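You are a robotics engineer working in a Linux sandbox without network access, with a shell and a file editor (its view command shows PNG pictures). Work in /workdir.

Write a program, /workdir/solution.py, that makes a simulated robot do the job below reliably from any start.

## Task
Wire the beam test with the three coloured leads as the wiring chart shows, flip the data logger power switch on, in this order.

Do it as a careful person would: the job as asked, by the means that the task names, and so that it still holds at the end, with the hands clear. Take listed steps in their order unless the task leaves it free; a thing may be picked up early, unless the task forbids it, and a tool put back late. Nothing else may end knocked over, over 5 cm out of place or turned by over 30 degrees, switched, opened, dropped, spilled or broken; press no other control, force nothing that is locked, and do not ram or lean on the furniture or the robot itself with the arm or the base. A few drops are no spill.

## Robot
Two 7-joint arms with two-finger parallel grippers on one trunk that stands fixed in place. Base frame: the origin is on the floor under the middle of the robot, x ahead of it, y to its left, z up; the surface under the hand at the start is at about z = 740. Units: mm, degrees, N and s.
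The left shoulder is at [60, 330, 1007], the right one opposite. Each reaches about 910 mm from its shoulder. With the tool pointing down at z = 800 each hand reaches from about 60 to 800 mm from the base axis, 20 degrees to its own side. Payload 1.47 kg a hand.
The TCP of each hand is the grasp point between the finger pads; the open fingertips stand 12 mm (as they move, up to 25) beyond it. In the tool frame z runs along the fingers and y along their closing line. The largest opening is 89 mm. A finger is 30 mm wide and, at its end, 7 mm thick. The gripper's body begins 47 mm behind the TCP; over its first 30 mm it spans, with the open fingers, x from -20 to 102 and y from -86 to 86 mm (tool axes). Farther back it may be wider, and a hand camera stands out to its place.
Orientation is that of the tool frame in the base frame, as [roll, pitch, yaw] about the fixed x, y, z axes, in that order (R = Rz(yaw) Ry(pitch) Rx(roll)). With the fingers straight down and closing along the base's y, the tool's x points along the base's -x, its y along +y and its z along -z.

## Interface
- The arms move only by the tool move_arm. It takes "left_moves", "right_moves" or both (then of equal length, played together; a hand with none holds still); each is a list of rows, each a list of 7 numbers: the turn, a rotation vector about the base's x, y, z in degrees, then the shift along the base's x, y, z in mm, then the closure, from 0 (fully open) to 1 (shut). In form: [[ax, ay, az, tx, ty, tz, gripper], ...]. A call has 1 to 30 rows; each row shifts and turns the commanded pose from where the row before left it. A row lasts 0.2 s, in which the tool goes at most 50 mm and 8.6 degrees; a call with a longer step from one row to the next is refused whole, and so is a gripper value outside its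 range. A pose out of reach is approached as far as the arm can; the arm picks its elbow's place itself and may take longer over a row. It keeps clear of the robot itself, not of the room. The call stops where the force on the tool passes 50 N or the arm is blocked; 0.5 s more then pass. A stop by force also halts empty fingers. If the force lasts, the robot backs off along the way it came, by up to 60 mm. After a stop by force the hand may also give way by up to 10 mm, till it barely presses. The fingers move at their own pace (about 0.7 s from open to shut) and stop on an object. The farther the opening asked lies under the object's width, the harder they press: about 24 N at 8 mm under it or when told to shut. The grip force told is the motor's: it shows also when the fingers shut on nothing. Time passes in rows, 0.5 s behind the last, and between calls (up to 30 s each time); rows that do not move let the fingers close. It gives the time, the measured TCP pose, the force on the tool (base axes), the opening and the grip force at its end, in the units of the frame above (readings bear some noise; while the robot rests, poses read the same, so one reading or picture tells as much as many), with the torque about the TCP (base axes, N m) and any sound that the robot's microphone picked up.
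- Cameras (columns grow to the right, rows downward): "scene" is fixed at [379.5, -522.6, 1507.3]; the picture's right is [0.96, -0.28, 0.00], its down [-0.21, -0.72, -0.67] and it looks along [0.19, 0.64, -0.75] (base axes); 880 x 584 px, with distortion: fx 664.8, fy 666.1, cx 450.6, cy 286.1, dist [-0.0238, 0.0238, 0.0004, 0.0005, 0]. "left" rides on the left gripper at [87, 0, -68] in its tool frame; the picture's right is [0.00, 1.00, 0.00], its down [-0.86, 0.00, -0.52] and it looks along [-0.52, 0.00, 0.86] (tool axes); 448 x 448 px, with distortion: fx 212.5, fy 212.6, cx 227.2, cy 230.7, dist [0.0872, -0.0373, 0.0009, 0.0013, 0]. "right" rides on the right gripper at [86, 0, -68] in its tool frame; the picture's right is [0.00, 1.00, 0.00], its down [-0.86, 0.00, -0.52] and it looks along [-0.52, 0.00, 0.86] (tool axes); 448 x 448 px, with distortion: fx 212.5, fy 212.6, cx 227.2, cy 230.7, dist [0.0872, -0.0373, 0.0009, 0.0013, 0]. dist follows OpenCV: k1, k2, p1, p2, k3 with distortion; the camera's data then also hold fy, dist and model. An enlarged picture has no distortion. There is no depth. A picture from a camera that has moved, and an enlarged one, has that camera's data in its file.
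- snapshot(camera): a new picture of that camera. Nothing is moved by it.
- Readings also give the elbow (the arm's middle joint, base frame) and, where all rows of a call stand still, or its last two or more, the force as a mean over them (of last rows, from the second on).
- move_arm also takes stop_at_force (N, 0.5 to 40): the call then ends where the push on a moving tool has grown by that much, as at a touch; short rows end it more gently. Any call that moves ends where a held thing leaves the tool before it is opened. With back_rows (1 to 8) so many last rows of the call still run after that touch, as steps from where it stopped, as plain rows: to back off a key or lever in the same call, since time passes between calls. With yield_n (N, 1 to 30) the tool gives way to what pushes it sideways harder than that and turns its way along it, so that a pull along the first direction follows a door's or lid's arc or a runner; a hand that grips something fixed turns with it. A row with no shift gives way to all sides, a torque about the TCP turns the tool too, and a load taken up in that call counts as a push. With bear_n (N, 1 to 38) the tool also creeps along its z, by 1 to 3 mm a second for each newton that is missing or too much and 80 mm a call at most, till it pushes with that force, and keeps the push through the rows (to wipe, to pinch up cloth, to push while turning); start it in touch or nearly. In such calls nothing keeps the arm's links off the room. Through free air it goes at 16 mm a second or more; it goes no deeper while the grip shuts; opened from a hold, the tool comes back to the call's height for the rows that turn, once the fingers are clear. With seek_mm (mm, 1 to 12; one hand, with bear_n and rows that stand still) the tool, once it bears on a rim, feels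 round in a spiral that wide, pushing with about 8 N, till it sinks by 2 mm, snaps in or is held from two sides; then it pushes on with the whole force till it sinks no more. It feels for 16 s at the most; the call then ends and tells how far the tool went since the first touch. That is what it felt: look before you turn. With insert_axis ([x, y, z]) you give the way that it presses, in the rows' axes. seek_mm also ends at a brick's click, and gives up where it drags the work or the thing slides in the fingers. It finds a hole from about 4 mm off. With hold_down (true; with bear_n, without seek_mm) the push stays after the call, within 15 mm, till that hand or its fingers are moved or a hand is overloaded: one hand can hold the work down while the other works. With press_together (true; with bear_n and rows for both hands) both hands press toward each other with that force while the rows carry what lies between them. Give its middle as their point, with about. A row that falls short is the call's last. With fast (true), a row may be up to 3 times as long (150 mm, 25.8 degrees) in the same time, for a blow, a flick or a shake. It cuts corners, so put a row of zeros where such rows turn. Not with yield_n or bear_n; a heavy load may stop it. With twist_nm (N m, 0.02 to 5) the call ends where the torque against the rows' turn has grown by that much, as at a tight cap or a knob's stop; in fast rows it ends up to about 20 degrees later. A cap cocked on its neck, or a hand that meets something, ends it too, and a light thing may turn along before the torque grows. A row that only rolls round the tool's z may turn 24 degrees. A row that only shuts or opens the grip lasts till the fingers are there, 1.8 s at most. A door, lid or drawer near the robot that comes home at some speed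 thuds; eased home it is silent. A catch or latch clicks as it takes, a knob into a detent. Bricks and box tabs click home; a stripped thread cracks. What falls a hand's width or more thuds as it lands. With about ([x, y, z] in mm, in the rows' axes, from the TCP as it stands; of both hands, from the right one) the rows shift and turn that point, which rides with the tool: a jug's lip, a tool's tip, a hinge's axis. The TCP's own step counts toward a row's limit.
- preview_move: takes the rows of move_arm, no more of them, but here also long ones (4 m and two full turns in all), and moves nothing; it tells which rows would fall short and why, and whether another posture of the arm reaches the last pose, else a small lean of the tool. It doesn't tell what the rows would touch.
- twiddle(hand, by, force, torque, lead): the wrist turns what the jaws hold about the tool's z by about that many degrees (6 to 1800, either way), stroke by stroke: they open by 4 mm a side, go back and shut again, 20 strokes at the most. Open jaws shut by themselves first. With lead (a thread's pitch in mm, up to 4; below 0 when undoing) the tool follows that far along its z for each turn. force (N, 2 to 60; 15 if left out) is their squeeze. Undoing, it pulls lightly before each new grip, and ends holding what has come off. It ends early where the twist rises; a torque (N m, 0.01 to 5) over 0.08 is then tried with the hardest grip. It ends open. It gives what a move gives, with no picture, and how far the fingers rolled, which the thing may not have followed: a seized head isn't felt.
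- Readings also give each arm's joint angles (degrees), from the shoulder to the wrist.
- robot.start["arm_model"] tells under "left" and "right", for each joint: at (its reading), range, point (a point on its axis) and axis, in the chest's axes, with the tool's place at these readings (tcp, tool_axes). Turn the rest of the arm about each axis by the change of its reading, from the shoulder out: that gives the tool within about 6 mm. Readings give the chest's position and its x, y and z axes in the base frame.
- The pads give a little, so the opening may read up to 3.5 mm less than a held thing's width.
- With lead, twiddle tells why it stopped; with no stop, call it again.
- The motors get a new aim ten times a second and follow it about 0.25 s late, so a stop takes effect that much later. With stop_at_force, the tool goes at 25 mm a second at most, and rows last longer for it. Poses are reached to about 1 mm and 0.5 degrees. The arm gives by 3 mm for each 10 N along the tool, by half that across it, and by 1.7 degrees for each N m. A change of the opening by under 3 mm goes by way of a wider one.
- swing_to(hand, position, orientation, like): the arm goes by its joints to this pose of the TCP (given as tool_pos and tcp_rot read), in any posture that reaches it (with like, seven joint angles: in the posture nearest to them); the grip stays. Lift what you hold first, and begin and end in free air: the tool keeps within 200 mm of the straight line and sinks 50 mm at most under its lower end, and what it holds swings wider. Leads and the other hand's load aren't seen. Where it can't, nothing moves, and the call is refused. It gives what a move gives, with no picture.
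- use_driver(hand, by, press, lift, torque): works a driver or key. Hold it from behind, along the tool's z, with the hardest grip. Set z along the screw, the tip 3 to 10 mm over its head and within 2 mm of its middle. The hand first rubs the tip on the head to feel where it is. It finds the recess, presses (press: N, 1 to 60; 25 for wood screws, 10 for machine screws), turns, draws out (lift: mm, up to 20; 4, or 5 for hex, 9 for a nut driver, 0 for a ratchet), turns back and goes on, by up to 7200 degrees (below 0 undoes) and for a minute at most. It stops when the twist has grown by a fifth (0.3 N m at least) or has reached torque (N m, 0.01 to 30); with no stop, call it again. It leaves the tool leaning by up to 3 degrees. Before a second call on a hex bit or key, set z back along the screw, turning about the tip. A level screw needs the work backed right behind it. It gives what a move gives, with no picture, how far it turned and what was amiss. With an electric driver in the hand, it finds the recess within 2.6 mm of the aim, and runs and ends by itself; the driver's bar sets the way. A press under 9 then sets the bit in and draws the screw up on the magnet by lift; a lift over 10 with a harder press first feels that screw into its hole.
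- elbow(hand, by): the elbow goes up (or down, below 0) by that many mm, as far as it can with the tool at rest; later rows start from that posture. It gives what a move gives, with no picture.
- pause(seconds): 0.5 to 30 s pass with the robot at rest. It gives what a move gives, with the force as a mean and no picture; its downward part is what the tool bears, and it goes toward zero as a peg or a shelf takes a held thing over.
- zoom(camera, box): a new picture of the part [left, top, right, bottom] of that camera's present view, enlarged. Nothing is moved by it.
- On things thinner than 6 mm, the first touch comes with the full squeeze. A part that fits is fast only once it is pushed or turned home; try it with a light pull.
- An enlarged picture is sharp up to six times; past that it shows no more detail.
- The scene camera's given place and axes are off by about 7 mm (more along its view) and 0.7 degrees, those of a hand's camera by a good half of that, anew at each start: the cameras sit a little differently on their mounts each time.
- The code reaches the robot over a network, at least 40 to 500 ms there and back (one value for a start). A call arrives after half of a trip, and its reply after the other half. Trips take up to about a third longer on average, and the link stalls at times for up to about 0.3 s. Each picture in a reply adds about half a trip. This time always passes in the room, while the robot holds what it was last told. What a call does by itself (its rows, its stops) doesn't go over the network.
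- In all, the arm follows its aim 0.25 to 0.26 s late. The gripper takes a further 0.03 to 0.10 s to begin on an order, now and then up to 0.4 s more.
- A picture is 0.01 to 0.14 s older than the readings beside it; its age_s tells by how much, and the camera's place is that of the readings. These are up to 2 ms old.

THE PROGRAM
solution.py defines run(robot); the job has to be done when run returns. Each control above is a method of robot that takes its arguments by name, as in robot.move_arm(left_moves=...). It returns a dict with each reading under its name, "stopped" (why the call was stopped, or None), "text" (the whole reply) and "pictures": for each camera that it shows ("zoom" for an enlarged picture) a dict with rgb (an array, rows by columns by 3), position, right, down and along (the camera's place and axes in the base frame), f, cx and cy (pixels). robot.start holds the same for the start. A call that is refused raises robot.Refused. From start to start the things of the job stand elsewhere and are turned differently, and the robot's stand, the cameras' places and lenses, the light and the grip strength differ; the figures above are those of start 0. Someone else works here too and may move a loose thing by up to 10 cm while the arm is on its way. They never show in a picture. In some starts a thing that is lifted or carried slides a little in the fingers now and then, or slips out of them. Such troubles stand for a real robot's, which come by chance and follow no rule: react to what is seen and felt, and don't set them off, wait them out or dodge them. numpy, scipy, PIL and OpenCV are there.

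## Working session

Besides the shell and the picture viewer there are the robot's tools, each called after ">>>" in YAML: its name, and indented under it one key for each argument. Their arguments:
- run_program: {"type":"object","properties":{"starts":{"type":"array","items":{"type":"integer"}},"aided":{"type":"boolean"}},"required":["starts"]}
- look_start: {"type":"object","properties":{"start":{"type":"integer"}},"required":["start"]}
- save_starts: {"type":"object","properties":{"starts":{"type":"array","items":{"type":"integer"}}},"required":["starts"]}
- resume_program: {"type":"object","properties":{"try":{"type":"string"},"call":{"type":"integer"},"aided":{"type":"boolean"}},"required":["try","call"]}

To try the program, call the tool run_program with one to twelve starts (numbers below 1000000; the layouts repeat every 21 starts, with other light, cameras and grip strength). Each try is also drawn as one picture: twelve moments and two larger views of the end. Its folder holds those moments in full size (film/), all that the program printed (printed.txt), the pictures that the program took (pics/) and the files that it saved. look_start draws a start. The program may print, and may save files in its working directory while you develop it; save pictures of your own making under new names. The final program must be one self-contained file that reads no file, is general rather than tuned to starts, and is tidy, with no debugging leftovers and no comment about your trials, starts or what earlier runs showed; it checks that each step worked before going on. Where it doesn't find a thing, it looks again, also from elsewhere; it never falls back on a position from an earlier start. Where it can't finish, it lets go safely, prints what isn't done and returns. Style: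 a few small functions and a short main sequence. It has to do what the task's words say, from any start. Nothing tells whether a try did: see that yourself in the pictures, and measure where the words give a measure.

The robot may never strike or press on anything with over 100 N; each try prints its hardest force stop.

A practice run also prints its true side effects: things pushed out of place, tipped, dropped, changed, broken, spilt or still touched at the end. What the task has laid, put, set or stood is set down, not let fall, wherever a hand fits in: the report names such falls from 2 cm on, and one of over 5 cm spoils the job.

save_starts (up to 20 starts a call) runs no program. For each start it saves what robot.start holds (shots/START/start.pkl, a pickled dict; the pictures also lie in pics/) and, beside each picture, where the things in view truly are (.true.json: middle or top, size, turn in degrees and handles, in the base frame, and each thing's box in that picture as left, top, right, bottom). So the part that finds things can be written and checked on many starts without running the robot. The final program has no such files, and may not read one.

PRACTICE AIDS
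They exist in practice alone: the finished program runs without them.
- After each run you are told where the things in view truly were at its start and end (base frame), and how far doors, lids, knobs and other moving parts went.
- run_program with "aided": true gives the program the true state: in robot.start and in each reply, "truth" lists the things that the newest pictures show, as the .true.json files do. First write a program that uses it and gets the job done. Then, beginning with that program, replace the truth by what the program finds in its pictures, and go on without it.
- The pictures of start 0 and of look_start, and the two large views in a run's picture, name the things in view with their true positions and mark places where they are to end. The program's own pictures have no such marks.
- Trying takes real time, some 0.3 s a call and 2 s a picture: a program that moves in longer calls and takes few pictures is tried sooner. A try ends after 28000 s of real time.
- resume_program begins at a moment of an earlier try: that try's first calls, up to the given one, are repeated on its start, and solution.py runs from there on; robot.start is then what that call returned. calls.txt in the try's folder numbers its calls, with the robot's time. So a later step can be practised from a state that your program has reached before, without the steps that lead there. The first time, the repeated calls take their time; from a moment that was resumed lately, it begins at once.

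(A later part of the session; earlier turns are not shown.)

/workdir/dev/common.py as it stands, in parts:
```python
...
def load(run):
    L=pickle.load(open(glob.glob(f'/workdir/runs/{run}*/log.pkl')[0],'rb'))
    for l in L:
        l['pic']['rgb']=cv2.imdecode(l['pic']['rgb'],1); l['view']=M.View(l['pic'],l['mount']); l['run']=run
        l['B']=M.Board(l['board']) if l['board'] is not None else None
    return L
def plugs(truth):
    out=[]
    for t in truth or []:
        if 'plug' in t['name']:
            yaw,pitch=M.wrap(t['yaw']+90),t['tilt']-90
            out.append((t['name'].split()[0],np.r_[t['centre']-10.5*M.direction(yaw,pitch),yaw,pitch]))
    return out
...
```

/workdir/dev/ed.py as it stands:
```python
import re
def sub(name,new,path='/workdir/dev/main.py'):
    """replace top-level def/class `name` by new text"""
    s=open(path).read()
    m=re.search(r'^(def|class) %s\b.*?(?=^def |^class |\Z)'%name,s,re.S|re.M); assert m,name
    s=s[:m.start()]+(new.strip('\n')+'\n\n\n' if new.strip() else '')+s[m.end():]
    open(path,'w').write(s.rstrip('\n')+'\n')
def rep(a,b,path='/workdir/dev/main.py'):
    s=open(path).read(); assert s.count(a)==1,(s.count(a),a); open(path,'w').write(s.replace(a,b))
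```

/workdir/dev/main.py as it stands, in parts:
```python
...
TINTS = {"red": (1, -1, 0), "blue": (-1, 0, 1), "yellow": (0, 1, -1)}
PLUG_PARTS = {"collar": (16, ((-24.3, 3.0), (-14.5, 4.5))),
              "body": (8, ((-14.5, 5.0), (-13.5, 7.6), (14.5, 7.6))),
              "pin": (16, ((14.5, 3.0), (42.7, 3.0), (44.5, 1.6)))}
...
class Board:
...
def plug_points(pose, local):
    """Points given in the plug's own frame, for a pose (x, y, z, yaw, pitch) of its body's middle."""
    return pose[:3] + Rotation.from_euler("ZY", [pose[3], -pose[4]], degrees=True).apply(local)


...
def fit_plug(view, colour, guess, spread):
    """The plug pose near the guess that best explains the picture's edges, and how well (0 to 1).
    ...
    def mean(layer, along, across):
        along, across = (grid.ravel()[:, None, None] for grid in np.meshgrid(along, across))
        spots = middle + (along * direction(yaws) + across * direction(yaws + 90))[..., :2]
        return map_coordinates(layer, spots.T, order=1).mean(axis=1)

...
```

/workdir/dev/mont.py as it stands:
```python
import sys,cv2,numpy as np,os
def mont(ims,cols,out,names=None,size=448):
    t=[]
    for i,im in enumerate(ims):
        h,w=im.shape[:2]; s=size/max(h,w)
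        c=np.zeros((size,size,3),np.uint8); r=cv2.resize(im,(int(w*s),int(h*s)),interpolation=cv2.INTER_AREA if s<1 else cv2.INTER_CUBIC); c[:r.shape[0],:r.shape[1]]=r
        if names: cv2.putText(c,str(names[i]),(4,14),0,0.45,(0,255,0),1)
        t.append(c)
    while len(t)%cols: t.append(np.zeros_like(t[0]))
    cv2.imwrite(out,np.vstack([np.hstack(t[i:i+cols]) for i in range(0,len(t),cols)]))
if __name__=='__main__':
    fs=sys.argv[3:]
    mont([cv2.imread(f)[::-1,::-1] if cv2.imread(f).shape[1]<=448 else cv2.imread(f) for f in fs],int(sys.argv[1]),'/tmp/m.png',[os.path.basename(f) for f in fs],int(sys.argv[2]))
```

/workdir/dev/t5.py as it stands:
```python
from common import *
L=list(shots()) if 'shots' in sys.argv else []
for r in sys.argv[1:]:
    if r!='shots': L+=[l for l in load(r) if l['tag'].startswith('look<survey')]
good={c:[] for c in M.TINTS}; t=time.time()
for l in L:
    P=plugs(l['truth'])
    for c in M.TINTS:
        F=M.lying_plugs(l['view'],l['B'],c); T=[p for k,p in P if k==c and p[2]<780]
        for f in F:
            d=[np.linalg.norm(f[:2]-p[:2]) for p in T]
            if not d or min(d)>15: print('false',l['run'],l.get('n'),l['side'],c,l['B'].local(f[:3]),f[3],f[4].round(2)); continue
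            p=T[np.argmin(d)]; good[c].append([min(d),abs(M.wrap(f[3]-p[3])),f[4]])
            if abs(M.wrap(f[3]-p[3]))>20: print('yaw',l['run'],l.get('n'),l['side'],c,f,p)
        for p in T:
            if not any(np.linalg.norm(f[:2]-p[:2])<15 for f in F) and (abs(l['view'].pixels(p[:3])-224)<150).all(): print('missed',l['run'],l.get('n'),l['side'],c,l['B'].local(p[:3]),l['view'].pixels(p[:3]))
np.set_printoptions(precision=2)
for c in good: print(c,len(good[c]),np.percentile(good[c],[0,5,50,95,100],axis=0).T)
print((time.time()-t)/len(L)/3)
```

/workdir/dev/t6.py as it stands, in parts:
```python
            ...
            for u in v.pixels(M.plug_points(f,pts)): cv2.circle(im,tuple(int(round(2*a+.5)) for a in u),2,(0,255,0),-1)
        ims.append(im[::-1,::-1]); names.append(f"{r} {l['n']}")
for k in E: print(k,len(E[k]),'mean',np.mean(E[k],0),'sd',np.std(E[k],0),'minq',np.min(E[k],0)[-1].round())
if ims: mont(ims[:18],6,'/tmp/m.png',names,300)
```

>>> run_program:
  starts: [1,4,6,15,18,20]
  aided: true

```text
start 1: the program ran to its end; ended at 373 s after 203 calls; force stops 0; side effects: none; picture: runs/011_start1/film.png
truly, at the start (base frame, mm): red signal lead middle [625.0, 185.0, 755.0]; red plug middle [637.0, 312.0, 759.0], turned -38.0 degrees; red plug middle [638.0, 58.0, 759.0], turned -142.0 degrees; blue signal lead middle [625.0, -155.0, 755.0]; blue plug middle [637.0, -28.0, 759.0], turned -38.0 degrees; blue plug middle [638.0, -282.0, 759.0], turned -142.0 degrees; yellow signal lead middle [546.0, 12.0, 754.0]; yellow plug middle [555.0, 261.0, 759.0], turned 0.0 degrees; yellow plug middle [555.0, -231.0, 759.0], turned 180.0 degrees; data logger power switch middle [686.0, -245.0, 783.0], turned to -0.0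 degrees (shut 0.0, open 44.0); beam test board middle [640.0, 15.0, 813.0], turned -90.0 degrees
truly, at the end (base frame, mm): red signal lead middle [739.0, 135.0, 776.0]; red plug middle [777.0, 190.0, 794.0], turned -92.0 degrees; red plug middle [773.0, 76.0, 794.0], turned -92.0 degrees; blue signal lead middle [727.0, -69.0, 778.0]; blue plug middle [770.0, 4.0, 794.0], turned -92.0 degrees; blue plug middle [765.0, -145.0, 794.0], turned -92.0 degrees; yellow signal lead middle [677.0, 84.0, 770.0]; yellow plug middle [780.0, 270.0, 794.0], turned -92.0 degrees; yellow plug middle [767.0, -95.0, 794.0], turned -93.0 degrees; data logger power switch middle [751.0, -250.0, 783.0], turned to 0.0 degrees (shut 0.0, open 44.0); folded blue t-shirt middle [842.0, -449.0, 779.0], turned 91.0 degrees; green t-shirt middle [860.0, -449.0, 801.0], its own corners (two of the hem, then the upper outer ends) [[740.0, -473.0, 802.0], [742.0, -408.0, 799.0], [828.0, -379.0, 799.0], [827.0, -522.0, 801.0]], the middle of its top edge [734.0, -452.0, 797.0], 27% lying open
truly, parts that move: data logger power switch turns from 0 (shut) to 44 (open) degrees: -0 at the start, -0 to -0 on the way, 0 at the end
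                                                                                                                                                                                                                                                                                                                                                                                                                                                                                                                                                                                                                                                                                                                                                                                                                                                                                                                                                                                                                                                                                                                                                                                                                                                                                                                                                                                                                                                                                                                                                                                                                                                                                                                                                                                                                                                                                                                                                                                                                                                                                                                                                                                                                                                                                                                                                                                                                                                                                                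                                                                                                  .

start 4: the program ran to its end; ended at 380 s after 202 calls; force stops 0; side effects: none; picture: runs/011_start4/film.png
truly, at the start (base frame, mm): red signal lead middle [616.0, 236.0, 755.0]; red plug middle [628.0, 363.0, 759.0], turned -38.0 degrees; red plug middle [629.0, 110.0, 759.0], turned -142.0 degrees; blue signal lead middle [617.0, -104.0, 755.0]; blue plug middle [629.0, 23.0, 759.0], turned -38.0 degrees; blue plug middle [629.0, -230.0, 759.0], turned -142.0 degrees; yellow signal lead middle [537.0, 63.0, 754.0]; yellow plug middle [546.0, 312.0, 759.0], turned 0.0 degrees; yellow plug middle [547.0, -180.0, 759.0], turned -180.0 degrees; data logger power switch middle [678.0, -194.0, 783.0], turned to -0.0 degrees (shut 0.0, open 44.0); beam test board middle [631.0, 66.0, 813.0], turned -90.0 degrees
truly, at the end (base frame, mm): red signal lead middle [748.0, 189.0, 775.0]; red plug middle [788.0, 242.0, 794.0], turned -95.0 degrees; red plug middle [779.0, 128.0, 794.0], turned -95.0 degrees; blue signal lead middle [727.0, -15.0, 779.0]; blue plug middle [774.0, 56.0, 794.0], turned -95.0 degrees; blue plug middle [762.0, -92.0, 794.0], turned -95.0 degrees; yellow signal lead middle [684.0, 141.0, 769.0]; yellow plug middle [795.0, 321.0, 794.0], turned -94.0 degrees; yellow plug middle [766.0, -43.0, 794.0], turned -94.0 degrees; data logger power switch middle [744.0, -197.0, 783.0], turned to 0.0 degrees (shut 0.0, open 44.0); folded blue t-shirt middle [842.0, -399.0, 779.0], turned 91.0 degrees; green t-shirt middle [860.0, -399.0, 801.0], its own corners (two of the hem, then the upper outer ends) [[740.0,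 -423.0, 802.0], [742.0, -358.0, 799.0], [828.0, -329.0, 799.0], [827.0, -472.0, 801.0]], the middle of its top edge [734.0, -402.0, 797.0], 27% lying open; beam test board middle [718.0, 66.0, 813.0], turned -95.0 degrees; folded blue t-shirt middle [849.0, -404.0, 758.0], turned 89.0 degrees; shirt board middle [845.0, -400.0, 744.0], turned -90.0 degrees
truly, parts that move: data logger power switch turns from 0 (shut) to 44 (open) degrees: -0 at the start, -0 to -0 on the way, 0 at the end
                                                                                                                                                                                                                                                                                                                                                                                                                                                                                                                                                                                                                                                                                                                                                                                                                                                                                                                                                                                                                                                                                                                                                                                                                                                                                                                                                                                                                                                                                                                                                                                                                                                                                                                                                                                                                                                                                                                                                                          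                                                                                                                                                                                                                                                                                                                                                                                                                                                                                                                                                                                                                        .

start 6: the program ran to its end; ended at 359 s after 205 calls; force stops 0; side effects: none; picture: runs/011_start6/film.png
truly, at the start (base frame, mm): red signal lead middle [625.0, 185.0, 755.0]; red plug middle [637.0, 312.0, 759.0], turned -38.0 degrees; red plug middle [638.0, 58.0, 759.0], turned -142.0 degrees; blue signal lead middle [625.0, -155.0, 755.0]; blue plug middle [637.0, -28.0, 759.0], turned -38.0 degrees; blue plug middle [638.0, -282.0, 759.0], turned -142.0 degrees; yellow signal lead middle [546.0, 12.0, 754.0]; yellow plug middle [555.0, 261.0, 759.0], turned 0.0 degrees; yellow plug middle [555.0, -231.0, 759.0], turned 180.0 degrees; data logger power switch middle [686.0, -245.0, 783.0], turned to -0.0 degrees (shut 0.0, open 44.0); beam test board middle [640.0, 15.0, 813.0], turned -90.0 degrees
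truly, at the end (base frame, mm): red signal lead middle [731.0, 138.0, 775.0]; red plug middle [770.0, 192.0, 794.0], turned -93.0 degrees; red plug middle [765.0, 78.0, 794.0], turned -93.0 degrees; blue signal lead middle [717.0, -67.0, 779.0]; blue plug middle [762.0, 6.0, 794.0], turned -93.0 degrees; blue plug middle [755.0, -143.0, 794.0], turned -93.0 degrees; yellow signal lead middle [670.0, 86.0, 770.0]; yellow plug middle [774.0, 271.0, 794.0], turned -92.0 degrees; yellow plug middle [757.0, -93.0, 794.0], turned -93.0 degrees; data logger power switch middle [739.0, -252.0, 783.0], turned to 17.3 degrees (shut 0.0, open 44.0); folded blue t-shirt middle [842.0, -449.0, 779.0], turned 91.0 degrees; green t-shirt middle [860.0, -449.0, 801.0], its own corners (two of the hem, then the upper outer ends) [[740.0, -473.0, 802.0], [742.0, -408.0, 799.0], [828.0, -379.0, 799.0], [827.0, -522.0, 801.0]], the middle of its top edge [734.0, -452.0, 797.0], 27% lying open
truly, parts that move: data logger power switch turns from 0 (shut) to 44 (open) degrees: -0 at the start, -0 to 17.3 on the way, 17.3 at the end
                                                                                                                                                                                                                                                                                                                                                                                                                                                                                                                                                                                                                                                                                                                                                                                                                                                                                                                                                                                                                                                                                                                                                                                                                                                                                                             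                                                                                                                                                                                                                                                                                                                                                                                                                                                                                                                                                                                                                                                                                                                                                                                                                                                                                                                                                                                                                                                                                                                                                                                                                                                                                     .

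start 15: the program ran to its end; ended at 394 s after 202 calls; force stops 0; side effects: none; picture: runs/011_start15/film.png
truly, at the start (base frame, mm): red signal lead middle [625.0, 185.0, 755.0]; red plug middle [637.0, 312.0, 759.0], turned -38.0 degrees; red plug middle [638.0, 58.0, 759.0], turned -142.0 degrees; blue signal lead middle [625.0, -155.0, 755.0]; blue plug middle [637.0, -28.0, 759.0], turned -38.0 degrees; blue plug middle [638.0, -282.0, 759.0], turned -142.0 degrees; yellow signal lead middle [546.0, 12.0, 754.0]; yellow plug middle [555.0, 261.0, 759.0], turned 0.0 degrees; yellow plug middle [555.0, -231.0, 759.0], turned 180.0 degrees; data logger power switch middle [686.0, -245.0, 783.0], turned to -0.0 degrees (shut 0.0, open 44.0); beam test board middle [640.0, 15.0, 813.0], turned -90.0 degrees
truly, at the end (base frame, mm): red signal lead middle [750.0, 136.0, 775.0]; red plug middle [790.0, 188.0, 794.0], turned -95.0 degrees; red plug middle [781.0, 75.0, 794.0], turned -95.0 degrees; blue signal lead middle [728.0, -68.0, 778.0]; blue plug middle [775.0, 3.0, 794.0], turned -95.0 degrees; blue plug middle [763.0, -146.0, 794.0], turned -95.0 degrees; yellow signal lead middle [687.0, 87.0, 770.0]; yellow plug middle [797.0, 268.0, 794.0], turned -94.0 degrees; yellow plug middle [767.0, -96.0, 794.0], turned -95.0 degrees; data logger power switch middle [744.0, -250.0, 783.0], turned to 0.0 degrees (shut 0.0, open 44.0); folded blue t-shirt middle [842.0, -449.0, 779.0], turned 91.0 degrees; green t-shirt middle [860.0, -449.0, 801.0], its own corners (two of the hem, then the upper outer ends) [[740.0, -473.0, 802.0], [742.0, -408.0, 799.0], [828.0, -379.0, 799.0], [827.0, -522.0, 801.0]], the middle of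 its top edge [734.0, -452.0, 797.0], 27% lying open
truly, parts that move: data logger power switch turns from 0 (shut) to 44 (open) degrees: -0 at the start, -0 to -0 on the way, 0 at the end
                                                                                                                                                                                                                                                                                                                                                                                                                                                                                                                                                                                                                                                                                                                                                                                                                                                                                                                                                                                                                                                                                                                                                                                                                                                                                                                                                                                                                                                                                                                                                                                                                                                                                                                                                                                                                                                                                                                                                                                                                                                                                                                                                                                                                                                                                             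                                                                                                                                                                                                                                                                                                     .

start 18: the program ran to its end; ended at 373 s after 204 calls; force stops 0; side effects: none; picture: runs/011_start18/film.png
truly, at the start (base frame, mm): red signal lead middle [621.0, 238.0, 755.0]; red plug middle [633.0, 365.0, 759.0], turned -38.0 degrees; red plug middle [634.0, 111.0, 759.0], turned -141.0 degrees; blue signal lead middle [622.0, -103.0, 755.0]; blue plug middle [634.0, 25.0, 759.0], turned -38.0 degrees; blue plug middle [635.0, -229.0, 759.0], turned -141.0 degrees; yellow signal lead middle [542.0, 64.0, 754.0]; yellow plug middle [550.0, 313.0, 759.0], turned 0.0 degrees; yellow plug middle [552.0, -179.0, 759.0], turned -180.0 degrees; data logger power switch middle [683.0, -193.0, 783.0], turned to -0.0 degrees (shut 0.0, open 44.0); beam test board middle [636.0, 68.0, 813.0], turned -90.0 degrees
truly, at the end (base frame, mm): red signal lead middle [739.0, 190.0, 778.0]; red plug middle [779.0, 243.0, 794.0], turned -95.0 degrees; red plug middle [769.0, 129.0, 794.0], turned -95.0 degrees; blue signal lead middle [718.0, -14.0, 781.0]; blue plug middle [764.0, 57.0, 794.0], turned -95.0 degrees; blue plug middle [751.0, -91.0, 794.0], turned -95.0 degrees; yellow signal lead middle [674.0, 141.0, 770.0]; yellow plug middle [786.0, 322.0, 794.0], turned -94.0 degrees; yellow plug middle [756.0, -41.0, 794.0], turned -95.0 degrees; data logger power switch middle [732.0, -206.0, 783.0], turned to 43.4 degrees (shut 0.0,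 open 44.0); beam test board middle [709.0, 68.0, 813.0], turned -95.0 degrees; folded blue t-shirt middle [842.0, -399.0, 779.0], turned 91.0 degrees; green t-shirt middle [860.0, -399.0, 801.0], its own corners (two of the hem, then the upper outer ends) [[740.0, -423.0, 802.0], [742.0, -358.0, 799.0], [828.0, -329.0, 799.0], [827.0, -472.0, 801.0]], the middle of its top edge [734.0, -402.0, 797.0], 27% lying open; folded blue t-shirt middle [849.0, -404.0, 758.0], turned 89.0 degrees; shirt board middle [845.0, -400.0, 744.0], turned -90.0 degrees
truly, parts that move: data logger power switch turns from 0 (shut) to 44 (open) degrees: -0 at the start, -0 to 43.4 on the way, 43.4 at the end
                                                                                                                                                                                                                                                                                                                                                                                                                                                                                                                                                                                                                                                                                                                                                                                                                                                                                                                                                                                                                                                                                                                                                                                                                                                                                                                                                                                                                                                                                                                                                                                                                                                                                                                                                               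                                                                                                                                                                                                                                                                                                                                                                                                                                                                                                                                                                                                                                                                                                                                                                                                                                   .

start 20: the program ran to its end; ended at 340 s after 204 calls; force stops 0; side effects: none; picture: runs/011_start20/film.png
truly, at the start (base frame, mm): red signal lead middle [625.0, 135.0, 755.0]; red plug middle [637.0, 262.0, 759.0], turned -38.0 degrees; red plug middle [638.0, 8.0, 759.0], turned -142.0 degrees; blue signal lead middle [625.0, -205.0, 755.0]; blue plug middle [637.0, -78.0, 759.0], turned -38.0 degrees; blue plug middle [638.0, -332.0, 759.0], turned -142.0 degrees; yellow signal lead middle [546.0, -38.0, 754.0]; yellow plug middle [555.0, 211.0, 759.0], turned 0.0 degrees; yellow plug middle [555.0, -281.0, 759.0], turned 180.0 degrees; data logger power switch middle [686.0, -295.0, 783.0], turned to -0.0 degrees (shut 0.0, open 44.0); beam test board middle [640.0, -35.0, 813.0], turned -90.0 degrees
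truly, at the end (base frame, mm): red signal lead middle [733.0, 87.0, 776.0]; red plug middle [772.0, 141.0, 794.0], turned -93.0 degrees; red plug middle [766.0, 27.0, 794.0], turned -93.0 degrees; blue signal lead middle [718.0, -117.0, 779.0]; blue plug middle [762.0, -45.0, 794.0], turned -93.0 degrees; blue plug middle [755.0, -194.0, 794.0], turned -93.0 degrees; yellow signal lead middle [671.0, 37.0, 770.0]; yellow plug middle [776.0, 221.0, 794.0], turned -93.0 degrees; yellow plug middle [758.0, -144.0, 794.0], turned -93.0 degrees; data logger power switch middle [740.0, -298.0, 783.0], turned to 0.0 degrees (shut 0.0, open 44.0); beam test board middle [707.0, -36.0, 813.0], turned -93.0 degrees
truly, parts that move: data logger power switch turns from 0 (shut) to 44 (open) degrees: -0 at the start, -0 to -0 on the way, 0 at the end
                                                                                                                                                                                                                                                                                                                                                                                                                                                                                                                                                                                                                                                                                                                                                                                                                                                                                                                                                                                                                                                                                                                                                                                                                                                                                                                                                                                                                                                                                                                                                                                                  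                                                                                                                                                                                                                                                                                                                                                                                                                                                                                                                                                                                                                                                                                                                                                                                                                                                                                                                                                                                                .
```

```bash
cd /workdir; grep -v '^ *\.$' runs/011_start1/printed.txt | cut -c1-210 | sed -n '28,105p'
```

```text
27 snapshot look<calibrate [('r', 637, 312, 759, 52, 0), ('r', 638, 58, 759, -52, 0), ('b', 637, -28, 759, 52, 0), ('b', 638, -282, 759, -52, 0), ('y', 555, 261, 759, 90, 0), ('y', 555, -231, 759, 270, 0), ('b'
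28 42.9 R go<calibrate [630.9, -114.7, 855.0] 0 F [-0.2, -0.4, 0.1] w 88.9 q [-33, 64, 80, 96, -73, 73, -120]
29 snapshot look<calibrate [('r', 637, 312, 759, 52, 0), ('r', 638, 58, 759, -52, 0), ('b', 637, -28, 759, 52, 0), ('b', 638, -282, 759, -52, 0), ('y', 555, 261, 759, 90, 0), ('y', 555, -231, 759, 270, 0), ('b'
ADJUST [700.16  14.5  793.93  -0.11   0.58   4.23  -2.68   0.13  -0.36  -0.2 ] [5, 3, 4, 5, 4, 3] rms 0.09
30 45.7 R go<read_chart [584.7, 39.9, 948.3] 0 F [-1.0, 0.8, 0.2] w 88.9 q [-19, 47, 80, 109, -99, 67, -84]
31 zoom zoom<read_chart [('r', 637, 312, 759, 52, 0), ('r', 638, 58, 759, -52, 0), ('b', 637, -28, 759, 52, 0), ('b', 638, -282, 759, -52, 0), ('y', 555, 261, 759, 90, 0), ('y', 555, -231, 759, 270, 0), ('b', 6
32 49.9 R go<park<read_chart [466.7, -299.4, 961.4] 0 F [-0.2, 0.1, 0.8] w 88.9 q [-89, 65, 116, 134, -62, 84, -129]
{'red': ['TIP', 'IN'], 'blue': ['OUT', 'CH 2'], 'yellow': ['FORCE', 'CH 1']}
===== red IN
33 52.4 L go<survey<plug_in [542.8, 78.9, 924.6] 0 F [-0.3, 0.0, 0.8] w 88.6 q [-44, 50, 92, 117, -73, 68, -105]
34 snapshot look<survey<plug_in [('r', 637, 312, 759, 52, 0), ('r', 638, 58, 759, -52, 0), ('b', 637, -28, 759, 52, 0), ('b', 638, -282, 759, -52, 0), ('y', 555, 261, 759, 90, 0), ('y', 555, -231, 759, 270, 0),
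ADJUST [699.83  15.22 794.1    0.03   1.63  -2.18   0.85  -0.36   0.04   0.2 ] [7] rms 0.05
36 55.9 L go<pick<plug_in [626.9, 74.2, 834.2] -52 F [-0.6, 0.4, 0.5] w 30.7 q [-31, 71, 81, 93, -72, 71, -172]
37 zoom zoom<pick<plug_in [('r', 637, 312, 759, 52, 0), ('r', 638, 58, 759, -52, 0), ('b', 637, -28, 759, 52, 0), ('b', 638, -282, 759, -52, 0), ('y', 555, 261, 759, 90, 0), ('y', 555, -231, 759, 270, 0), ('b',
38 57.8 L go<pick<plug_in [626.0, 72.0, 797.8] -52 F [-0.2, -0.4, 0.0] w 30.7 q [-30, 74, 79, 94, -76, 68, -171]
39 61.0 L feel<pick<plug_in [626.3, 71.7, 779.0] -52 F [0.0, 0.4, 0.8] w 30.7 q [-30, 75, 77, 94, -77, 66, -171] stopped in row 12 (left hand): TOUCH
TOUCH [-71.2  53.6 -36.3]
40 62.6 L shift<pick<plug_in [626.5, 71.6, 780.3] -52 F [-0.2, 0.1, 0.3] w 30.7 q [-30, 75, 77, 94, -77, 66, -171]
41 64.0 L grip<pick<plug_in [627.0, 71.5, 780.4] -52 F [-0.4, -1.0, -0.1] w 15.2 q [-30, 75, 77, 94, -77, 66, -171]
42 67.1 L go<plug_in [596.4, 81.5, 816.2] 0 F [0.8, -0.9, 0.6] w 15.2 q [-31, 62, 76, 102, -75, 68, -113]
43 zoom zoom<plug_in [('r', 629, 294, 760, 26, 0), ('r', 613, 81, 796, 0, 0), ('b', 638, -28, 760, 52, 0), ('b', 638, -282, 760, -52, 0), ('y', 555, 261, 760, 90, 0), ('y', 555, -231, 760, 270, 0), ('b', 640, 1
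44 69.1 L go<plug_in [636.9, 81.8, 816.4] 0 F [-0.3, 0.4, -0.1] w 15.2 q [-26, 66, 74, 93, -74, 70, -118]
45 72.5 L shift<plug_in [683.6, 80.1, 814.4] 0 F [-10.0, 2.0, 1.4] w 15.2 q [-19, 69, 71, 79, -73, 72, -125] heard: snap
46 73.8 L feel<plug_in [686.7, 80.3, 814.1] 0 F [7.6, -3.5, -2.1] w 15.2 q [-19, 69, 71, 79, -73, 71, -125] stopped in row 3 (left hand): TOUCH
DEPTH [-3.  64.2 -0.4]
47 77.3 R go<steady<plug_in [714.7, -121.2, 878.5] 15 F [-0.5, 0.2, 0.6] w 0.1 q [-34, 68, 80, 91, -85, 61, -136]
48 79.5 R feel<steady<plug_in [715.8, -120.2, 865.4] 15 F [-1.0, -0.1, 0.5] w 0.1 q [-34, 70, 80, 91, -87, 61, -136] stopped in row 7 (right hand): TOUCH
TOP [  24.6 -133.1   51.8]
49 81.5 R shift<steady<plug_in [715.3, -121.1, 865.2] 15 F [-1.4, -2.4, 18.1] w 0.1 q [-34, 69, 79, 92, -87, 60, -135]
50 83.0 R shift<steady<plug_in [715.0, -121.1, 865.3] 15 F [2.2, -1.7, 20.7] w 0.1 q [-35, 69, 79, 92, -88, 59, -134]
51 85.8 L feel<plug_in [695.6, 79.2, 814.1] -1 F [7.5, -2.7, -3.4] w 15.2 q [-17, 70, 70, 75, -72, 71, -127] stopped in row 10 (left hand): TOUCH
52 87.5 L feel<plug_in [695.5, 79.0, 813.9] -1 F [-2.8, -2.0, 0.5] w 15.2 q [-17, 69, 70, 76, -72, 71, -127]
DEPTH [ 5.8 62.9 -0.6]
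53 89.1 L shift<plug_in [695.5, 79.0, 813.9] -1 F [0.3, -3.4, -1.5] w 15.2 q [-17, 69, 70, 76, -72, 71, -127]
54 90.4 L grip<plug_in [696.1, 80.7, 814.0] 0 F [-0.2, -0.2, -0.5] w 25.1 q [-17, 69, 70, 76, -72, 71, -126]
55 92.0 R go<plug_in [716.3, -123.0, 925.3] 14 F [-0.5, -0.6, 0.0] w 0.1 q [-36, 65, 84, 91, -83, 63, -137]
56 95.1 R go<park<plug_in [466.2, -299.9, 961.2] 0 F [0.3, -0.2, 0.5] w 88.6 q [-90, 63, 116, 134, -61, 82, -130]
57 96.8 L go<plug_in [685.7, 80.4, 864.4] 0 F [0.4, 0.2, 0.4] w 25.1 q [-19, 64, 72, 77, -68, 74, -127]
58 zoom zoom<plug_in [('r', 649, 295, 760, 44, 0), ('r', 712, 79, 794, -2, 1), ('b', 650, -28, 760, 50, 0), ('b', 642, -282, 760, -53, 0), ('y', 577, 263, 760, 88, 0), ('y', 561, -228, 760, 268, 0), ('b', 654, 
59 98.8 L go<plug_in [645.5, 79.9, 914.1] 0 F [0.3, -0.3, -0.2] w 25.1 q [-25, 58, 79, 86, -65, 77, -123]
===== red TIP
60 100.9 L go<survey<plug_in [542.6, 196.9, 925.4] 0 F [0.3, -1.0, -0.1] w 88.4 q [-69, 52, 100, 128, -72, 64, -116]
61 snapshot look<survey<plug_in [('r', 649, 295, 760, 44, 0), ('r', 712, 79, 794, -2, 1), ('b', 650, -28, 760, 50, 0), ('b', 642, -282, 760, -53, 0), ('y', 577, 263, 760, 88, 0), ('y', 561, -228, 760, 268, 0), 
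ADJUST [714.15  12.86 793.98  -1.83   1.63  -2.18   0.85  -0.36   0.04   0.2 ] [4] rms 0.06
63 104.1 L go<pick<plug_in [635.5, 281.1, 836.1] 44 F [-0.1, 0.1, -0.4] w 31.0 q [-48, 55, 73, 103, -68, 69, -90]
64 zoom zoom<pick<plug_in [('r', 649, 295, 760, 44, 0), ('r', 712, 79, 794, -2, 1), ('b', 650, -28, 760, 50, 0), ('b', 642, -282, 760, -53, 0), ('y', 577, 263, 760, 88, 0), ('y', 561, -228, 760, 268, 0), ('b', 
65 106.0 L go<pick<plug_in [634.9, 283.1, 798.6] 44 F [-0.8, -1.1, 0.1] w 31.0 q [-48, 58, 70, 104, -72, 66, -88]
66 109.3 L feel<pick<plug_in [638.1, 280.5, 779.0] 44 F [-0.1, 0.3, 0.3] w 31.0 q [-46, 59, 68, 103, -73, 64, -87] stopped in row 12 (left hand): TOUCH
TOUCH [-81.9 267.8 -36.1]
67 110.9 L shift<pick<plug_in [637.3, 280.5, 780.7] 44 F [0.1, -0.3, -0.2] w 31.0 q [-46, 59, 68, 104, -73, 64, -87]
68 112.5 L grip<pick<plug_in [637.3, 280.5, 780.7] 44 F [0.3, -0.2, -0.5] w 14.6 q [-46, 59, 68, 104, -73, 64, -87]
69 115.4 L go<plug_in [615.4, 197.2, 817.2] -2 F [0.1, -0.1, -0.3] w 14.6 q [-47, 61, 77, 108, -73, 64, -125]
70 zoom zoom<plug_in [('r', 634, 196, 796, -2, 0), ('r', 712, 79, 794, -2, 1), ('b', 650, -28, 760, 50, 0), ('b', 642, -282, 760, -53, 0), ('y', 577, 263, 760, 88, 0), ('y', 561, -228, 760, 268, 0), ('b', 654, 
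71 117.3 L go<plug_in [657.4, 194.7, 814.8] -2 F [0.6, 0.0, -0.5] w 14.6 q [-40, 63, 74, 98, -73, 65, -129]
72 120.7 L shift<plug_in [703.9, 191.2, 813.9] -2 F [-10.5, 3.5, 6.3] w 14.6 q [-33, 68, 72, 84, -72, 68, -135]
73 121.9 L feel<plug_in [705.7, 191.6, 814.2] -2 F [2.1, 0.7, 2.1] w 14.6 q [-32, 68, 71, 84, -72, 68, -135] stopped in row 2 (left hand): TOUCH
DEPTH [ -3.7 178.9   1.4]
74 126.1 R go<steady<plug_in [730.5, 0.1, 876.3] 13 F [0.5, -0.2, 0.2] w 0.0 q [-10, 70, 73, 71, -83, 64, -132]
75 128.1 R feel<steady<plug_in [730.7, -0.1, 865.3] 13 F [-0.9, -0.9, 0.0] w 0.0 q [-10, 70, 72, 71, -83, 63, -132] stopped in row 7 (right hand): TOUCH
TOP [ 25.6 -10.1  51.8]
76 130.3 R shift<steady<plug_in [730.1, -0.5, 865.2] 13 F [0.8, -0.3, 15.8] w 0.0 q [-11, 70, 72, 72, -84, 62, -131]
77 132.0 R shift<steady<plug_in [729.9, -0.5, 865.2] 13 F [1.0, -1.5, 22.4] w 0.0 q [-11, 70, 72, 73, -84, 61, -131]
78 135.4 L feel<plug_in [722.4, 190.5, 814.5] -2 F [2.1, 1.2, 0.9] w 15.1 q [-29, 69, 70, 78, -71, 69, -138] heard: snap stopped in row 13 (left hand): TOUCH
DEPTH [ 12.9 178.3   1.7]
79 137.0 L shift<plug_in [722.3, 190.5, 814.3] -2 F [-2.4, 0.4, 1.3] w 15.1 q [-29, 69, 70, 79, -71, 69, -138]
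80 138.3 L grip<plug_in [722.8, 191.2, 813.4] -2 F [0.5, 0.6, 0.0] w 24.8 q [-30, 69, 70, 79, -71, 68, -137]
81 139.8 R go<plug_in [732.2, -0.3, 924.3] 13 F [-0.5, -0.6, -0.2] w 0.0 q [-11, 66, 75, 70, -81, 66, -134]
82 143.6 R go<park<plug_in [467.9, -301.6, 961.7] 0 F [0.3, -0.2, 0.4] w 88.8 q [-92, 60, 116, 134, -59, 79, -131]
83 145.3 L go<plug_in [712.5, 190.5, 865.1] -2 F [0.4, 1.1, -0.7] w 24.8 q [-32, 63, 73, 81, -67, 71, -138]
84 zoom zoom<plug_in [('r', 741, 190, 794, -4, 1), ('r', 732, 76, 794, -4, 0), ('b', 665, -28, 760, 47, 0), ('b', 646, -281, 760, -56, 0), ('y', 604, 267, 760, 85, 0), ('y', 567, -224, 760, 266, 0), ('b', 671, 
85 147.3 L go<plug_in [671.6, 191.6, 915.2] -2 F [0.1, -0.1, -0.1] w 24.8 q [-39, 57, 80, 90, -64, 74, -135]
===== blue OUT
86 149.8 L go<survey<plug_in [556.6, 12.6, 922.7] -2 F [0.5, -0.3, -0.9] w 88.9 q [-28, 48, 83, 107, -71, 68, -105]
87 snapshot look<survey<plug_in [('r', 741, 190, 794, -4, 1), ('r', 732, 76, 794, -4, 0), ('b', 665, -28, 760, 47, 0), ('b', 646, -281, 760, -56, 0), ('y', 604, 267, 760, 85, 0), ('y', 567, -224, 760, 266, 0), 
ADJUST [731.39  10.3  793.94  -4.37   1.63  -2.18   0.85  -0.36   0.04   0.2 ] [4] rms 0.02
89 153.2 L go<pick<plug_in [652.5, -41.4, 836.1] 47 F [-1.4, 0.6, 0.5] w 31.6 q [10, 68, 58, 53, -63, 83, -77]
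90 zoom zoom<pick<plug_in [('r', 741, 190, 794, -4, 1), ('r', 732, 76, 794, -4, 0), ('b', 665, -28, 760, 47, 0), ('b', 646, -281, 760, -56, 0), ('y', 604, 267, 760, 85, 0), ('y', 567, -224, 760, 266, 0), ('b', 
91 155.1 L go<pick<plug_in [652.4, -41.9, 798.4] 47 F [-0.5, 0.4, 0.3] w 31.6 q [10, 71, 59, 55, -66, 80, -76]
```

```bash
cd /workdir/dev; R="011_start1 011_start4 011_start6 011_start15 011_start18 011_start20"; sed -i "s#runs/{run}\*/log.pkl')\[0\]#runs/{run}/log.pkl')+glob.glob(f'/workdir/runs/{run}*/log.pkl'))[0]#; s#open(glob.glob(f'/workdir/runs#open((glob.glob(f'/workdir/runs#" common.py; grep -n glob common.py | head -3; python t5.py $R 010 | tail -50
```

```text
1:import pickle,json,glob,cv2,numpy as np,sys,time
6:    L=pickle.load(open((glob.glob(f'/workdir/runs/{run}/log.pkl')+glob.glob(f'/workdir/runs/{run}*/log.pkl'))[0],'rb'))
19:    for s in sorted(int(d.split('/')[-1]) for d in glob.glob('/workdir/shots/*')):
false 011_start1 115 right red [-16.5 110.2 -35.5] 115.62842392065677 0.28
false 011_start1 196 right yellow [-80.9  38.8 -35.5] 85.8091532852445 0.14
false 011_start4 195 right yellow [-47.5  44.5 -35.5] 80.9305335693715 0.14
false 011_start6 116 right red [-16.8 108.3 -35.5] 157.09584855602427 0.28
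missed 011_start6 116 right blue [ -96.7 -214.3  -34.1] [178.  187.7]
false 011_start15 115 right red [-16.1 110.8 -35.5] 156.24503135161305 0.24
missed 011_start15 115 right blue [ -97.6 -213.3  -34. ] [175.5 188.8]
false 011_start15 195 right yellow [-45.4  39.8 -35.5] -59.34503560111809 0.15
false 011_start20 116 right red [-17.5 110.  -35.5] 157.73948663791856 0.27
false 010 127 right red [-18.9 112.6 -35.5] -10.042304021004897 0.28
false 010 187 right red [-19.4 166.1 -35.5] -70.07254376621013 0.15
red 20 [[ 2.39  2.54  6.1  12.08 14.13]
 [ 0.07  0.92  1.87  2.22  2.89]
 [ 0.17  0.2   0.26  0.38  0.38]]
blue 25 [[0.72 1.11 2.63 4.55 7.85]
 [0.07 0.3  1.94 4.77 4.97]
 [0.12 0.13 0.2  0.25 0.27]]
yellow 36 [[ 0.58  0.96  2.41  5.87  5.95]
 [ 0.04  0.05  0.79  4.2  16.79]
 [ 0.22  0.23  0.41  0.54  0.57]]
0.03745904585131172
```

```bash
cd /workdir/dev; R="011_start1 011_start4 011_start6 011_start15 011_start18 011_start20"; time python t6.py $R 010 | tail -50
```

```text
011_start6 174 lying yellow [ 0.1 -2.2 -1.2  0.2 -0.6  0.3 -2.3 -1.7 56.2] [0.1 1.  1.2]
011_start6 180 held yellow [ 2.4 -0.4 -1.1  0.2  0.6  2.4 -0.2 -0.6 59.4] [0.4 0.1 0.2]
011_start15 43 held red [ 2.6  0.9 -1.4  0.8  0.4  2.6  1.5 -1.  57.6] [0.4 0.1 0.3]
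011_start15 64 lying red [ 1.2  2.1 -1.9  0.5 -0.1  0.9  2.4 -2.  57.5] [0.4 0.3 0.3]
011_start15 70 held red [ 4.3  1.3 -1.5  0.   1.1  4.3  1.3 -0.7 55.6] [0.6 0.  0.2]
011_start15 90 lying blue [ 1.5  2.9 -2.  -0.6 -0.2  1.9  2.6 -2.2 61. ] [0.5 0.3 0.5]
011_start15 96 held blue [ 3.7  0.1 -2.   0.6  0.7  3.7  0.5 -1.5 60.8] [0.6 0.1 0.3]
011_start15 118 lying blue [ 0.8 -2.1 -1.8 -0.5 -0.3  0.5 -2.3 -2.  63.1] [0.2 0.3 0.3]
011_start15 124 held blue [ 3.5 -0.9 -1.9  0.3  0.6  3.5 -0.7 -1.5 59.1] [1.  0.1 0.3]
011_start15 145 lying yellow [ 0.1  2.4 -1.1  0.  -0.5  0.1  2.4 -1.5 54.3] [0.1 0.6 0.5]
011_start15 151 held yellow [ 2.5  0.9 -0.7  0.5  0.9  2.6  1.2 -0.1 56.6] [0.2 0.  0.1]
011_start15 165 in yellow [ 1.4  0.7  0.3  0.3  0.4  1.4  1.   0.6 35.2] [0.4 0.4 0.9]
011_start15 178 held yellow [ 3.2 -0.6 -1.3 -0.   0.2  3.2 -0.6 -1.1 55. ] [0.3 0.1 0.3]
011_start15 192 in yellow [ 0.2 -0.1 -0.  -0.2  0.2  0.2 -0.3  0.2 31.2] [0.5 0.3 0.1]
011_start18 44 held red [ 3.1 -0.1 -0.9  0.9 -0.   3.1  0.6 -1.  48.5] [0.8 0.  0.4]
011_start18 70 held red [ 2.9  0.2 -1.3 -0.7  0.7  2.9 -0.4 -0.7 49.6] [1.3 0.1 0.5]
011_start18 96 held blue [ 4.2 -0.4 -1.   0.6  0.9  4.2  0.  -0.3 58. ] [0.4 0.1 0.1]
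011_start18 118 lying blue [ 1.3 -1.1 -2.4 -0.4 -0.   1.1 -1.3 -2.4 61.8] [0.3 0.8 0.7]
011_start18 124 held blue [ 4.   0.3 -2.5 -0.4  0.5  4.  -0.  -2.1 55.5] [0.6 0.1 0.4]
011_start18 152 held yellow [ 3.9 -0.1 -1.3  0.   0.5  3.9 -0.  -0.9 51. ] [0.6 0.1 0.1]
011_start18 179 held yellow [ 2.9  0.3 -1.1  0.3  0.7  2.9  0.6 -0.6 54.4] [0.2 0.  0.1]
011_start20 43 held red [ 2.1  0.1 -0.7 -0.1  1.1  2.1 -0.   0.2 51.5] [0.4 0.1 0.2]
011_start20 64 lying red [ 0.2  1.3 -1.5  0.1 -0.4  0.2  1.3 -1.9 59.2] [0.7 0.6 1.1]
011_start20 70 held red [ 3.  -0.3 -1.   0.5  1.   3.   0.1 -0.2 49.5] [0.8 0.2 0.4]
011_start20 91 lying blue [ 1.1  0.5 -1.8 -0.  -0.6  1.2  0.5 -2.2 62.1] [0.5 0.6 0.5]
011_start20 97 held blue [ 2.8  0.1 -0.7 -0.4  0.5  2.8 -0.2 -0.3 58.9] [0.3 0.  0.1]
011_start20 119 lying blue [ 0.8 -0.8 -1.5 -0.2 -0.9  0.6 -0.9 -2.2 66.8] [0.4 0.6 0.2]
011_start20 125 held blue [ 3.4 -0.2 -1.3  0.2  0.7  3.4  0.  -0.8 58.6] [0.8 0.1 0.4]
011_start20 153 held yellow [ 2.2 -0.8  0.3  0.6 -0.1  2.2 -0.3  0.2 49. ] [0.5 0.1 0.1]
011_start20 167 in yellow [ 1.   0.1  0.   0.6  0.5  1.   0.5  0.4 35.8] [0.6 0.3 1.2]
011_start20 180 held yellow [ 3.7 -0.1 -2.5 -0.2  0.4  3.7 -0.3 -2.2 53.5] [0.8 0.  0.3]
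011_start20 194 in yellow [ 0.   0.3 -0.   0.4 -0.2  0.   0.7 -0.2 41.2] [0.3 0.8 1. ]
010 46 held red [ 2.7  0.5 -1.1  0.2  0.3  2.7  0.7 -0.9 53. ] [0.7 0.1 0.4]
010 48 held red [ 2.3  0.9 -0.7  0.3  0.2  2.3  1.1 -0.5 49.5] [0.5 0.2 0.2]
010 76 held red [ 2.7  0.8 -0.2 -1.5  2.6  2.5 -0.4  1.9 46.5] [2.2 6.7 7.6]
010 78 held red [ 3.5  0.4 -1.3  0.6  0.5  3.5  0.8 -0.9 53.2] [0.5 0.2 0.4]
010 100 lying blue [ 0.5  2.4 -1.6  0.1 -0.3  0.5  2.4 -1.8 63.5] [0.3 0.3 0.5]
010 106 held blue [ 3.8  0.5 -1.1  0.9  1.   3.8  1.2 -0.3 62. ] [0.1 0.1 0.1]
010 108 held blue [ 3.1  0.6 -1.2  0.9  1.1  3.1  1.3 -0.4 58.2] [0.5 0.1 0.2]
010 130 lying blue [ 1.8 -1.7 -1.5 -0.1 -0.5  1.7 -1.8 -1.9 63.6] [0.8 1.  0.9]
010 136 held blue [ 5.  -0.6 -1.8  0.3  1.2  5.  -0.4 -0.9 56.5] [0.9 0.1 0.2]
010 138 held blue [ 4.8  0.1 -1.9  0.2  0.9  4.8  0.3 -1.2 55.6] [0.6 0.1 0.2]
010 166 held yellow [ 2.4  0.7 -1.1  1.9  0.4  2.4  2.2 -0.8 49.5] [0.8 0.2 0.4]
010 168 held yellow [ 2.1  0.8 -0.9  2.   0.3  2.1  2.3 -0.7 52.4] [1.1 0.2 0.5]
010 190 lying yellow [ 0.7 -2.1 -1.2  0.1 -0.5  0.8 -2.1 -1.6 57.7] [0.1 0.4 0.2]
010 196 held yellow [ 3.4 -0.6 -1.1  0.1 -0.2  3.4 -0.5 -1.3 52. ] [1.2 0.1 0.5]
010 198 held yellow [ 3.6 -0.2 -0.7  0.5  0.7  3.6  0.2 -0.1 48.7] [0.4 0.1 0.2]
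lying 126 mean [ 0.8 -0.  -1.4  0.  -0.3  0.8  0.  -1.6 60.5] sd [1.  1.8 0.7 0.3 0.3 1.1 1.8 0.6 4.4] minq 32.0
held 144 mean [ 3.2  0.2 -1.2  0.2  0.6  3.2  0.3 -0.7 54.8] sd [0.7 0.6 0.6 0.7 0.6 0.7 0.9 0.8 4.2] minq 35.0
in 126 mean [ 0.8  0.4 -0.   0.3 -1.5  0.8  0.6 -1.2 55.5] sd [0.6 0.5 0.2 0.5 0.9 0.6 0.5 0.8 8.9] minq 31.0
real	0m25.831s
user	0m49.188s
sys	0m1.201s
```

```bash
cd /workdir/dev; cat > t7.py <<'E'
from common import *
import os
rng=np.random.default_rng(1); D=[]
for r in "011_start1 011_start4 011_start6 011_start15 011_start18 011_start20 010".split():
  for l in load(r):
    if not l['tag'].startswith('zoom') or 'chart' in l['tag'] or 'switch' in l['tag'] or not plugs(l['truth']): continue
    c,p=min(plugs(l['truth']),key=lambda q:np.linalg.norm(q[1][:3]-l['place'])); d=np.linalg.norm(p[:3]-l['place'])
    if d<90: D.append(('held' if d<20 else 'lying' if p[2]<780 else 'in',c,p,l['view']))
def test(rb,rp,tip,back,rc):
    M.PLUG_PARTS={"collar": (16, ((back, 3.0), (-14.5, rc))),"body": (8, ((-14.5, 5.0), (-13.5, rb), (14.5, rb))),"pin": (16, ((14.5, rp), (tip-1.8, rp), (tip, 1.6)))}
    E={}
    for kind,c,p,v in D:
        if kind=='in': continue
        spread={'held':[3,1,2,2,5],'lying':[5,4,1,10,1]}[kind]
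        f,q=M.fit_plug(v,c,p,spread); R=M.Rotation.from_euler('z',-p[3],degrees=True)
        E.setdefault(kind,[]).append(np.r_[R.apply(f[:3]-p[:3]),f[3:]-p[3:],R.apply(M.plug_points(f,[44.5,0,0])-M.plug_points(p,[44.5,0,0])),q*100])
    print(rb,rp,tip,back,rc)
    for k in E: print('  ',k,np.mean(E[k],0),'sd',np.std(E[k],0))
for a in eval(sys.argv[1]): test(*a)
E
OMP_NUM_THREADS=1 python t7.py "[(7.6,3,44.5,-24.3,4.5),(7.3,3,44.5,-24.3,4.5),(7.0,3,44.5,-24.3,4.5),(7.3,2.8,44.5,-24.3,4.5),(7.3,3,44.5,-23.3,4.5)]"
```

```text
7.6 3 44.5 -24.3 4.5
   lying [ 1.9  0.2 -1.3  0.1 -0.4  1.9  0.3 -1.6 60.9] sd [0.6 0.4 0.7 0.3 0.2 0.6 0.5 0.6 3.5]
   held [ 3.3  0.3 -1.2  0.3  0.6  3.2  0.5 -0.8 55. ] sd [0.7 0.5 0.6 0.5 0.4 0.7 0.7 0.5 3.9]
7.3 3 44.5 -24.3 4.5
   lying [ 1.1  0.2 -0.3  0.  -0.7  1.1  0.3 -0.8 61.1] sd [0.6 0.5 0.5 0.3 0.2 0.6 0.5 0.5 4. ]
   held [ 1.4  0.3  0.1  0.3  0.   1.4  0.6  0.1 56. ] sd [0.8 0.5 0.6 0.6 0.3 0.8 0.7 0.6 3.9]
7.0 3 44.5 -24.3 4.5
   lying [ 0.   0.3  1.1  0.  -1.2  0.   0.3  0.2 58.3] sd [0.6 0.5 0.5 0.3 0.2 0.6 0.5 0.5 3.9]
   held [-0.3  0.4  1.3  0.3 -0.5 -0.3  0.6  0.9 54.7] sd [0.6 0.6 0.5 0.5 0.3 0.6 0.7 0.5 3.9]
7.3 2.8 44.5 -24.3 4.5
   lying [ 1.1  0.2 -0.2 -0.  -0.6  1.1  0.2 -0.7 60.6] sd [0.6 0.5 0.4 0.4 0.2 0.6 0.6 0.4 3.9]
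   held [ 1.6  0.3  0.   0.2  0.3  1.6  0.5  0.2 54.2] sd [0.6 0.5 0.5 0.6 0.4 0.6 0.7 0.5 3.8]
7.3 3 44.5 -23.3 4.5
   lying [ 0.7  0.2  0.1  0.  -0.7  0.7  0.3 -0.4 60.8] sd [0.6 0.5 0.5 0.3 0.2 0.6 0.5 0.5 3.9]
   held [ 0.8  0.3  0.4  0.3 -0.   0.8  0.5  0.4 55. ] sd [0.7 0.6 0.5 0.6 0.3 0.7 0.7 0.5 3.9]
```

```bash
cd /workdir/dev; python - <<'E'
from ed import *
rep('(-24.3, 3.0)','(-23.5, 3.0)'); rep('(-13.5, 7.6), (14.5, 7.6)','(-13.5, 7.3), (14.5, 7.3)')
from common import *
ims=[];names=[]
for r in ['011_start18','011_start6']:
    L=load(r)
    for l in L:
        if 'switch' in l['tag'] or 'chart' in l['tag']: ims.append(l['view'].rgb[::-1,::-1,::-1]); names.append(f"{r} {l['n']}")
for r,n in (('011_start6',116),('011_start15',115),('011_start15',192),('011_start15',165)):
    l=[l for l in load(r) if l['n']==n][0]; ims.append(l['view'].rgb[::-1,::-1,::-1]); names.append(f"{r} {n}")
mont(ims,4,'/tmp/m.png',names,448)
E
grep -h "^{" ../runs/011*/printed.txt; grep -v '^ *\.$' ../runs/011_start18/printed.txt | cut -c1-200 | tail -9
```

```text
{'red': ['TIP', 'IN'], 'blue': ['OUT', 'CH 2'], 'yellow': ['FORCE', 'CH 1']}
{'red': ['TIP', 'IN'], 'blue': ['OUT', 'CH 2'], 'yellow': ['FORCE', 'CH 1']}
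{'red': ['TIP', 'IN'], 'blue': ['OUT', 'CH 2'], 'yellow': ['FORCE', 'CH 1']}
{'red': ['TIP', 'IN'], 'blue': ['OUT', 'CH 2'], 'yellow': ['FORCE', 'CH 1']}
{'red': ['TIP', 'IN'], 'blue': ['OUT', 'CH 2'], 'yellow': ['FORCE', 'CH 1']}
{'red': ['TIP', 'IN'], 'blue': ['OUT', 'CH 2'], 'yellow': ['FORCE', 'CH 1']}
197 snapshot look<survey<switch_on [('r', 779, 243, 794, -5, 0), ('r', 769, 129, 794, -5, 0), ('b', 764, 57, 794, -5, 0), ('b', 751, -91, 794, -5, 0), ('y', 786, 322, 794, -4, 0), ('y', 756, -41, 794,
198 359.2 R go<switch_on [707.7, -164.9, 867.9] -6 F [-0.6, 0.5, -0.3] w 0.0 q [-20, 50, 52, 80, -48, 62, -134]
199 zoom zoom<switch_on [('r', 779, 243, 794, -5, 0), ('r', 769, 129, 794, -5, 0), ('b', 764, 57, 794, -5, 0), ('b', 751, -91, 794, -5, 0), ('y', 786, 322, 794, -4, 0), ('y', 756, -41, 794, -5, 1), ('
200 361.9 R go<switch_on [708.4, -166.4, 798.6] -6 F [-0.3, 0.4, -0.4] w 0.0 q [-19, 56, 49, 83, -54, 56, -131]
201 366.8 R feel<switch_on [706.8, -195.6, 798.8] -6 F [0.1, 1.0, 0.2] w 0.0 q [-23, 54, 49, 86, -53, 54, -133] heard: click
SW [ -25.9 -262.3  -16.5]
202 370.0 R go<switch_on [686.7, -162.8, 868.8] -5 F [0.9, -0.1, -0.7] w 0.0 q [-23, 47, 54, 87, -48, 59, -132]
203 zoom zoom<switch_on [('r', 779, 243, 794, -5, 0), ('r', 769, 129, 794, -5, 0), ('b', 764, 57, 794, -5, 0), ('b', 751, -91, 794, -5, 0), ('y', 786, 322, 794, -4, 0), ('y', 756, -41, 794, -5, 1), ('
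204 373.3 R go<park [467.8, -300.5, 959.9] 0 F [0.3, -0.2, 0.2] w 88.6 q [-108, 38, 121, 137, -41, 61, -144]
```

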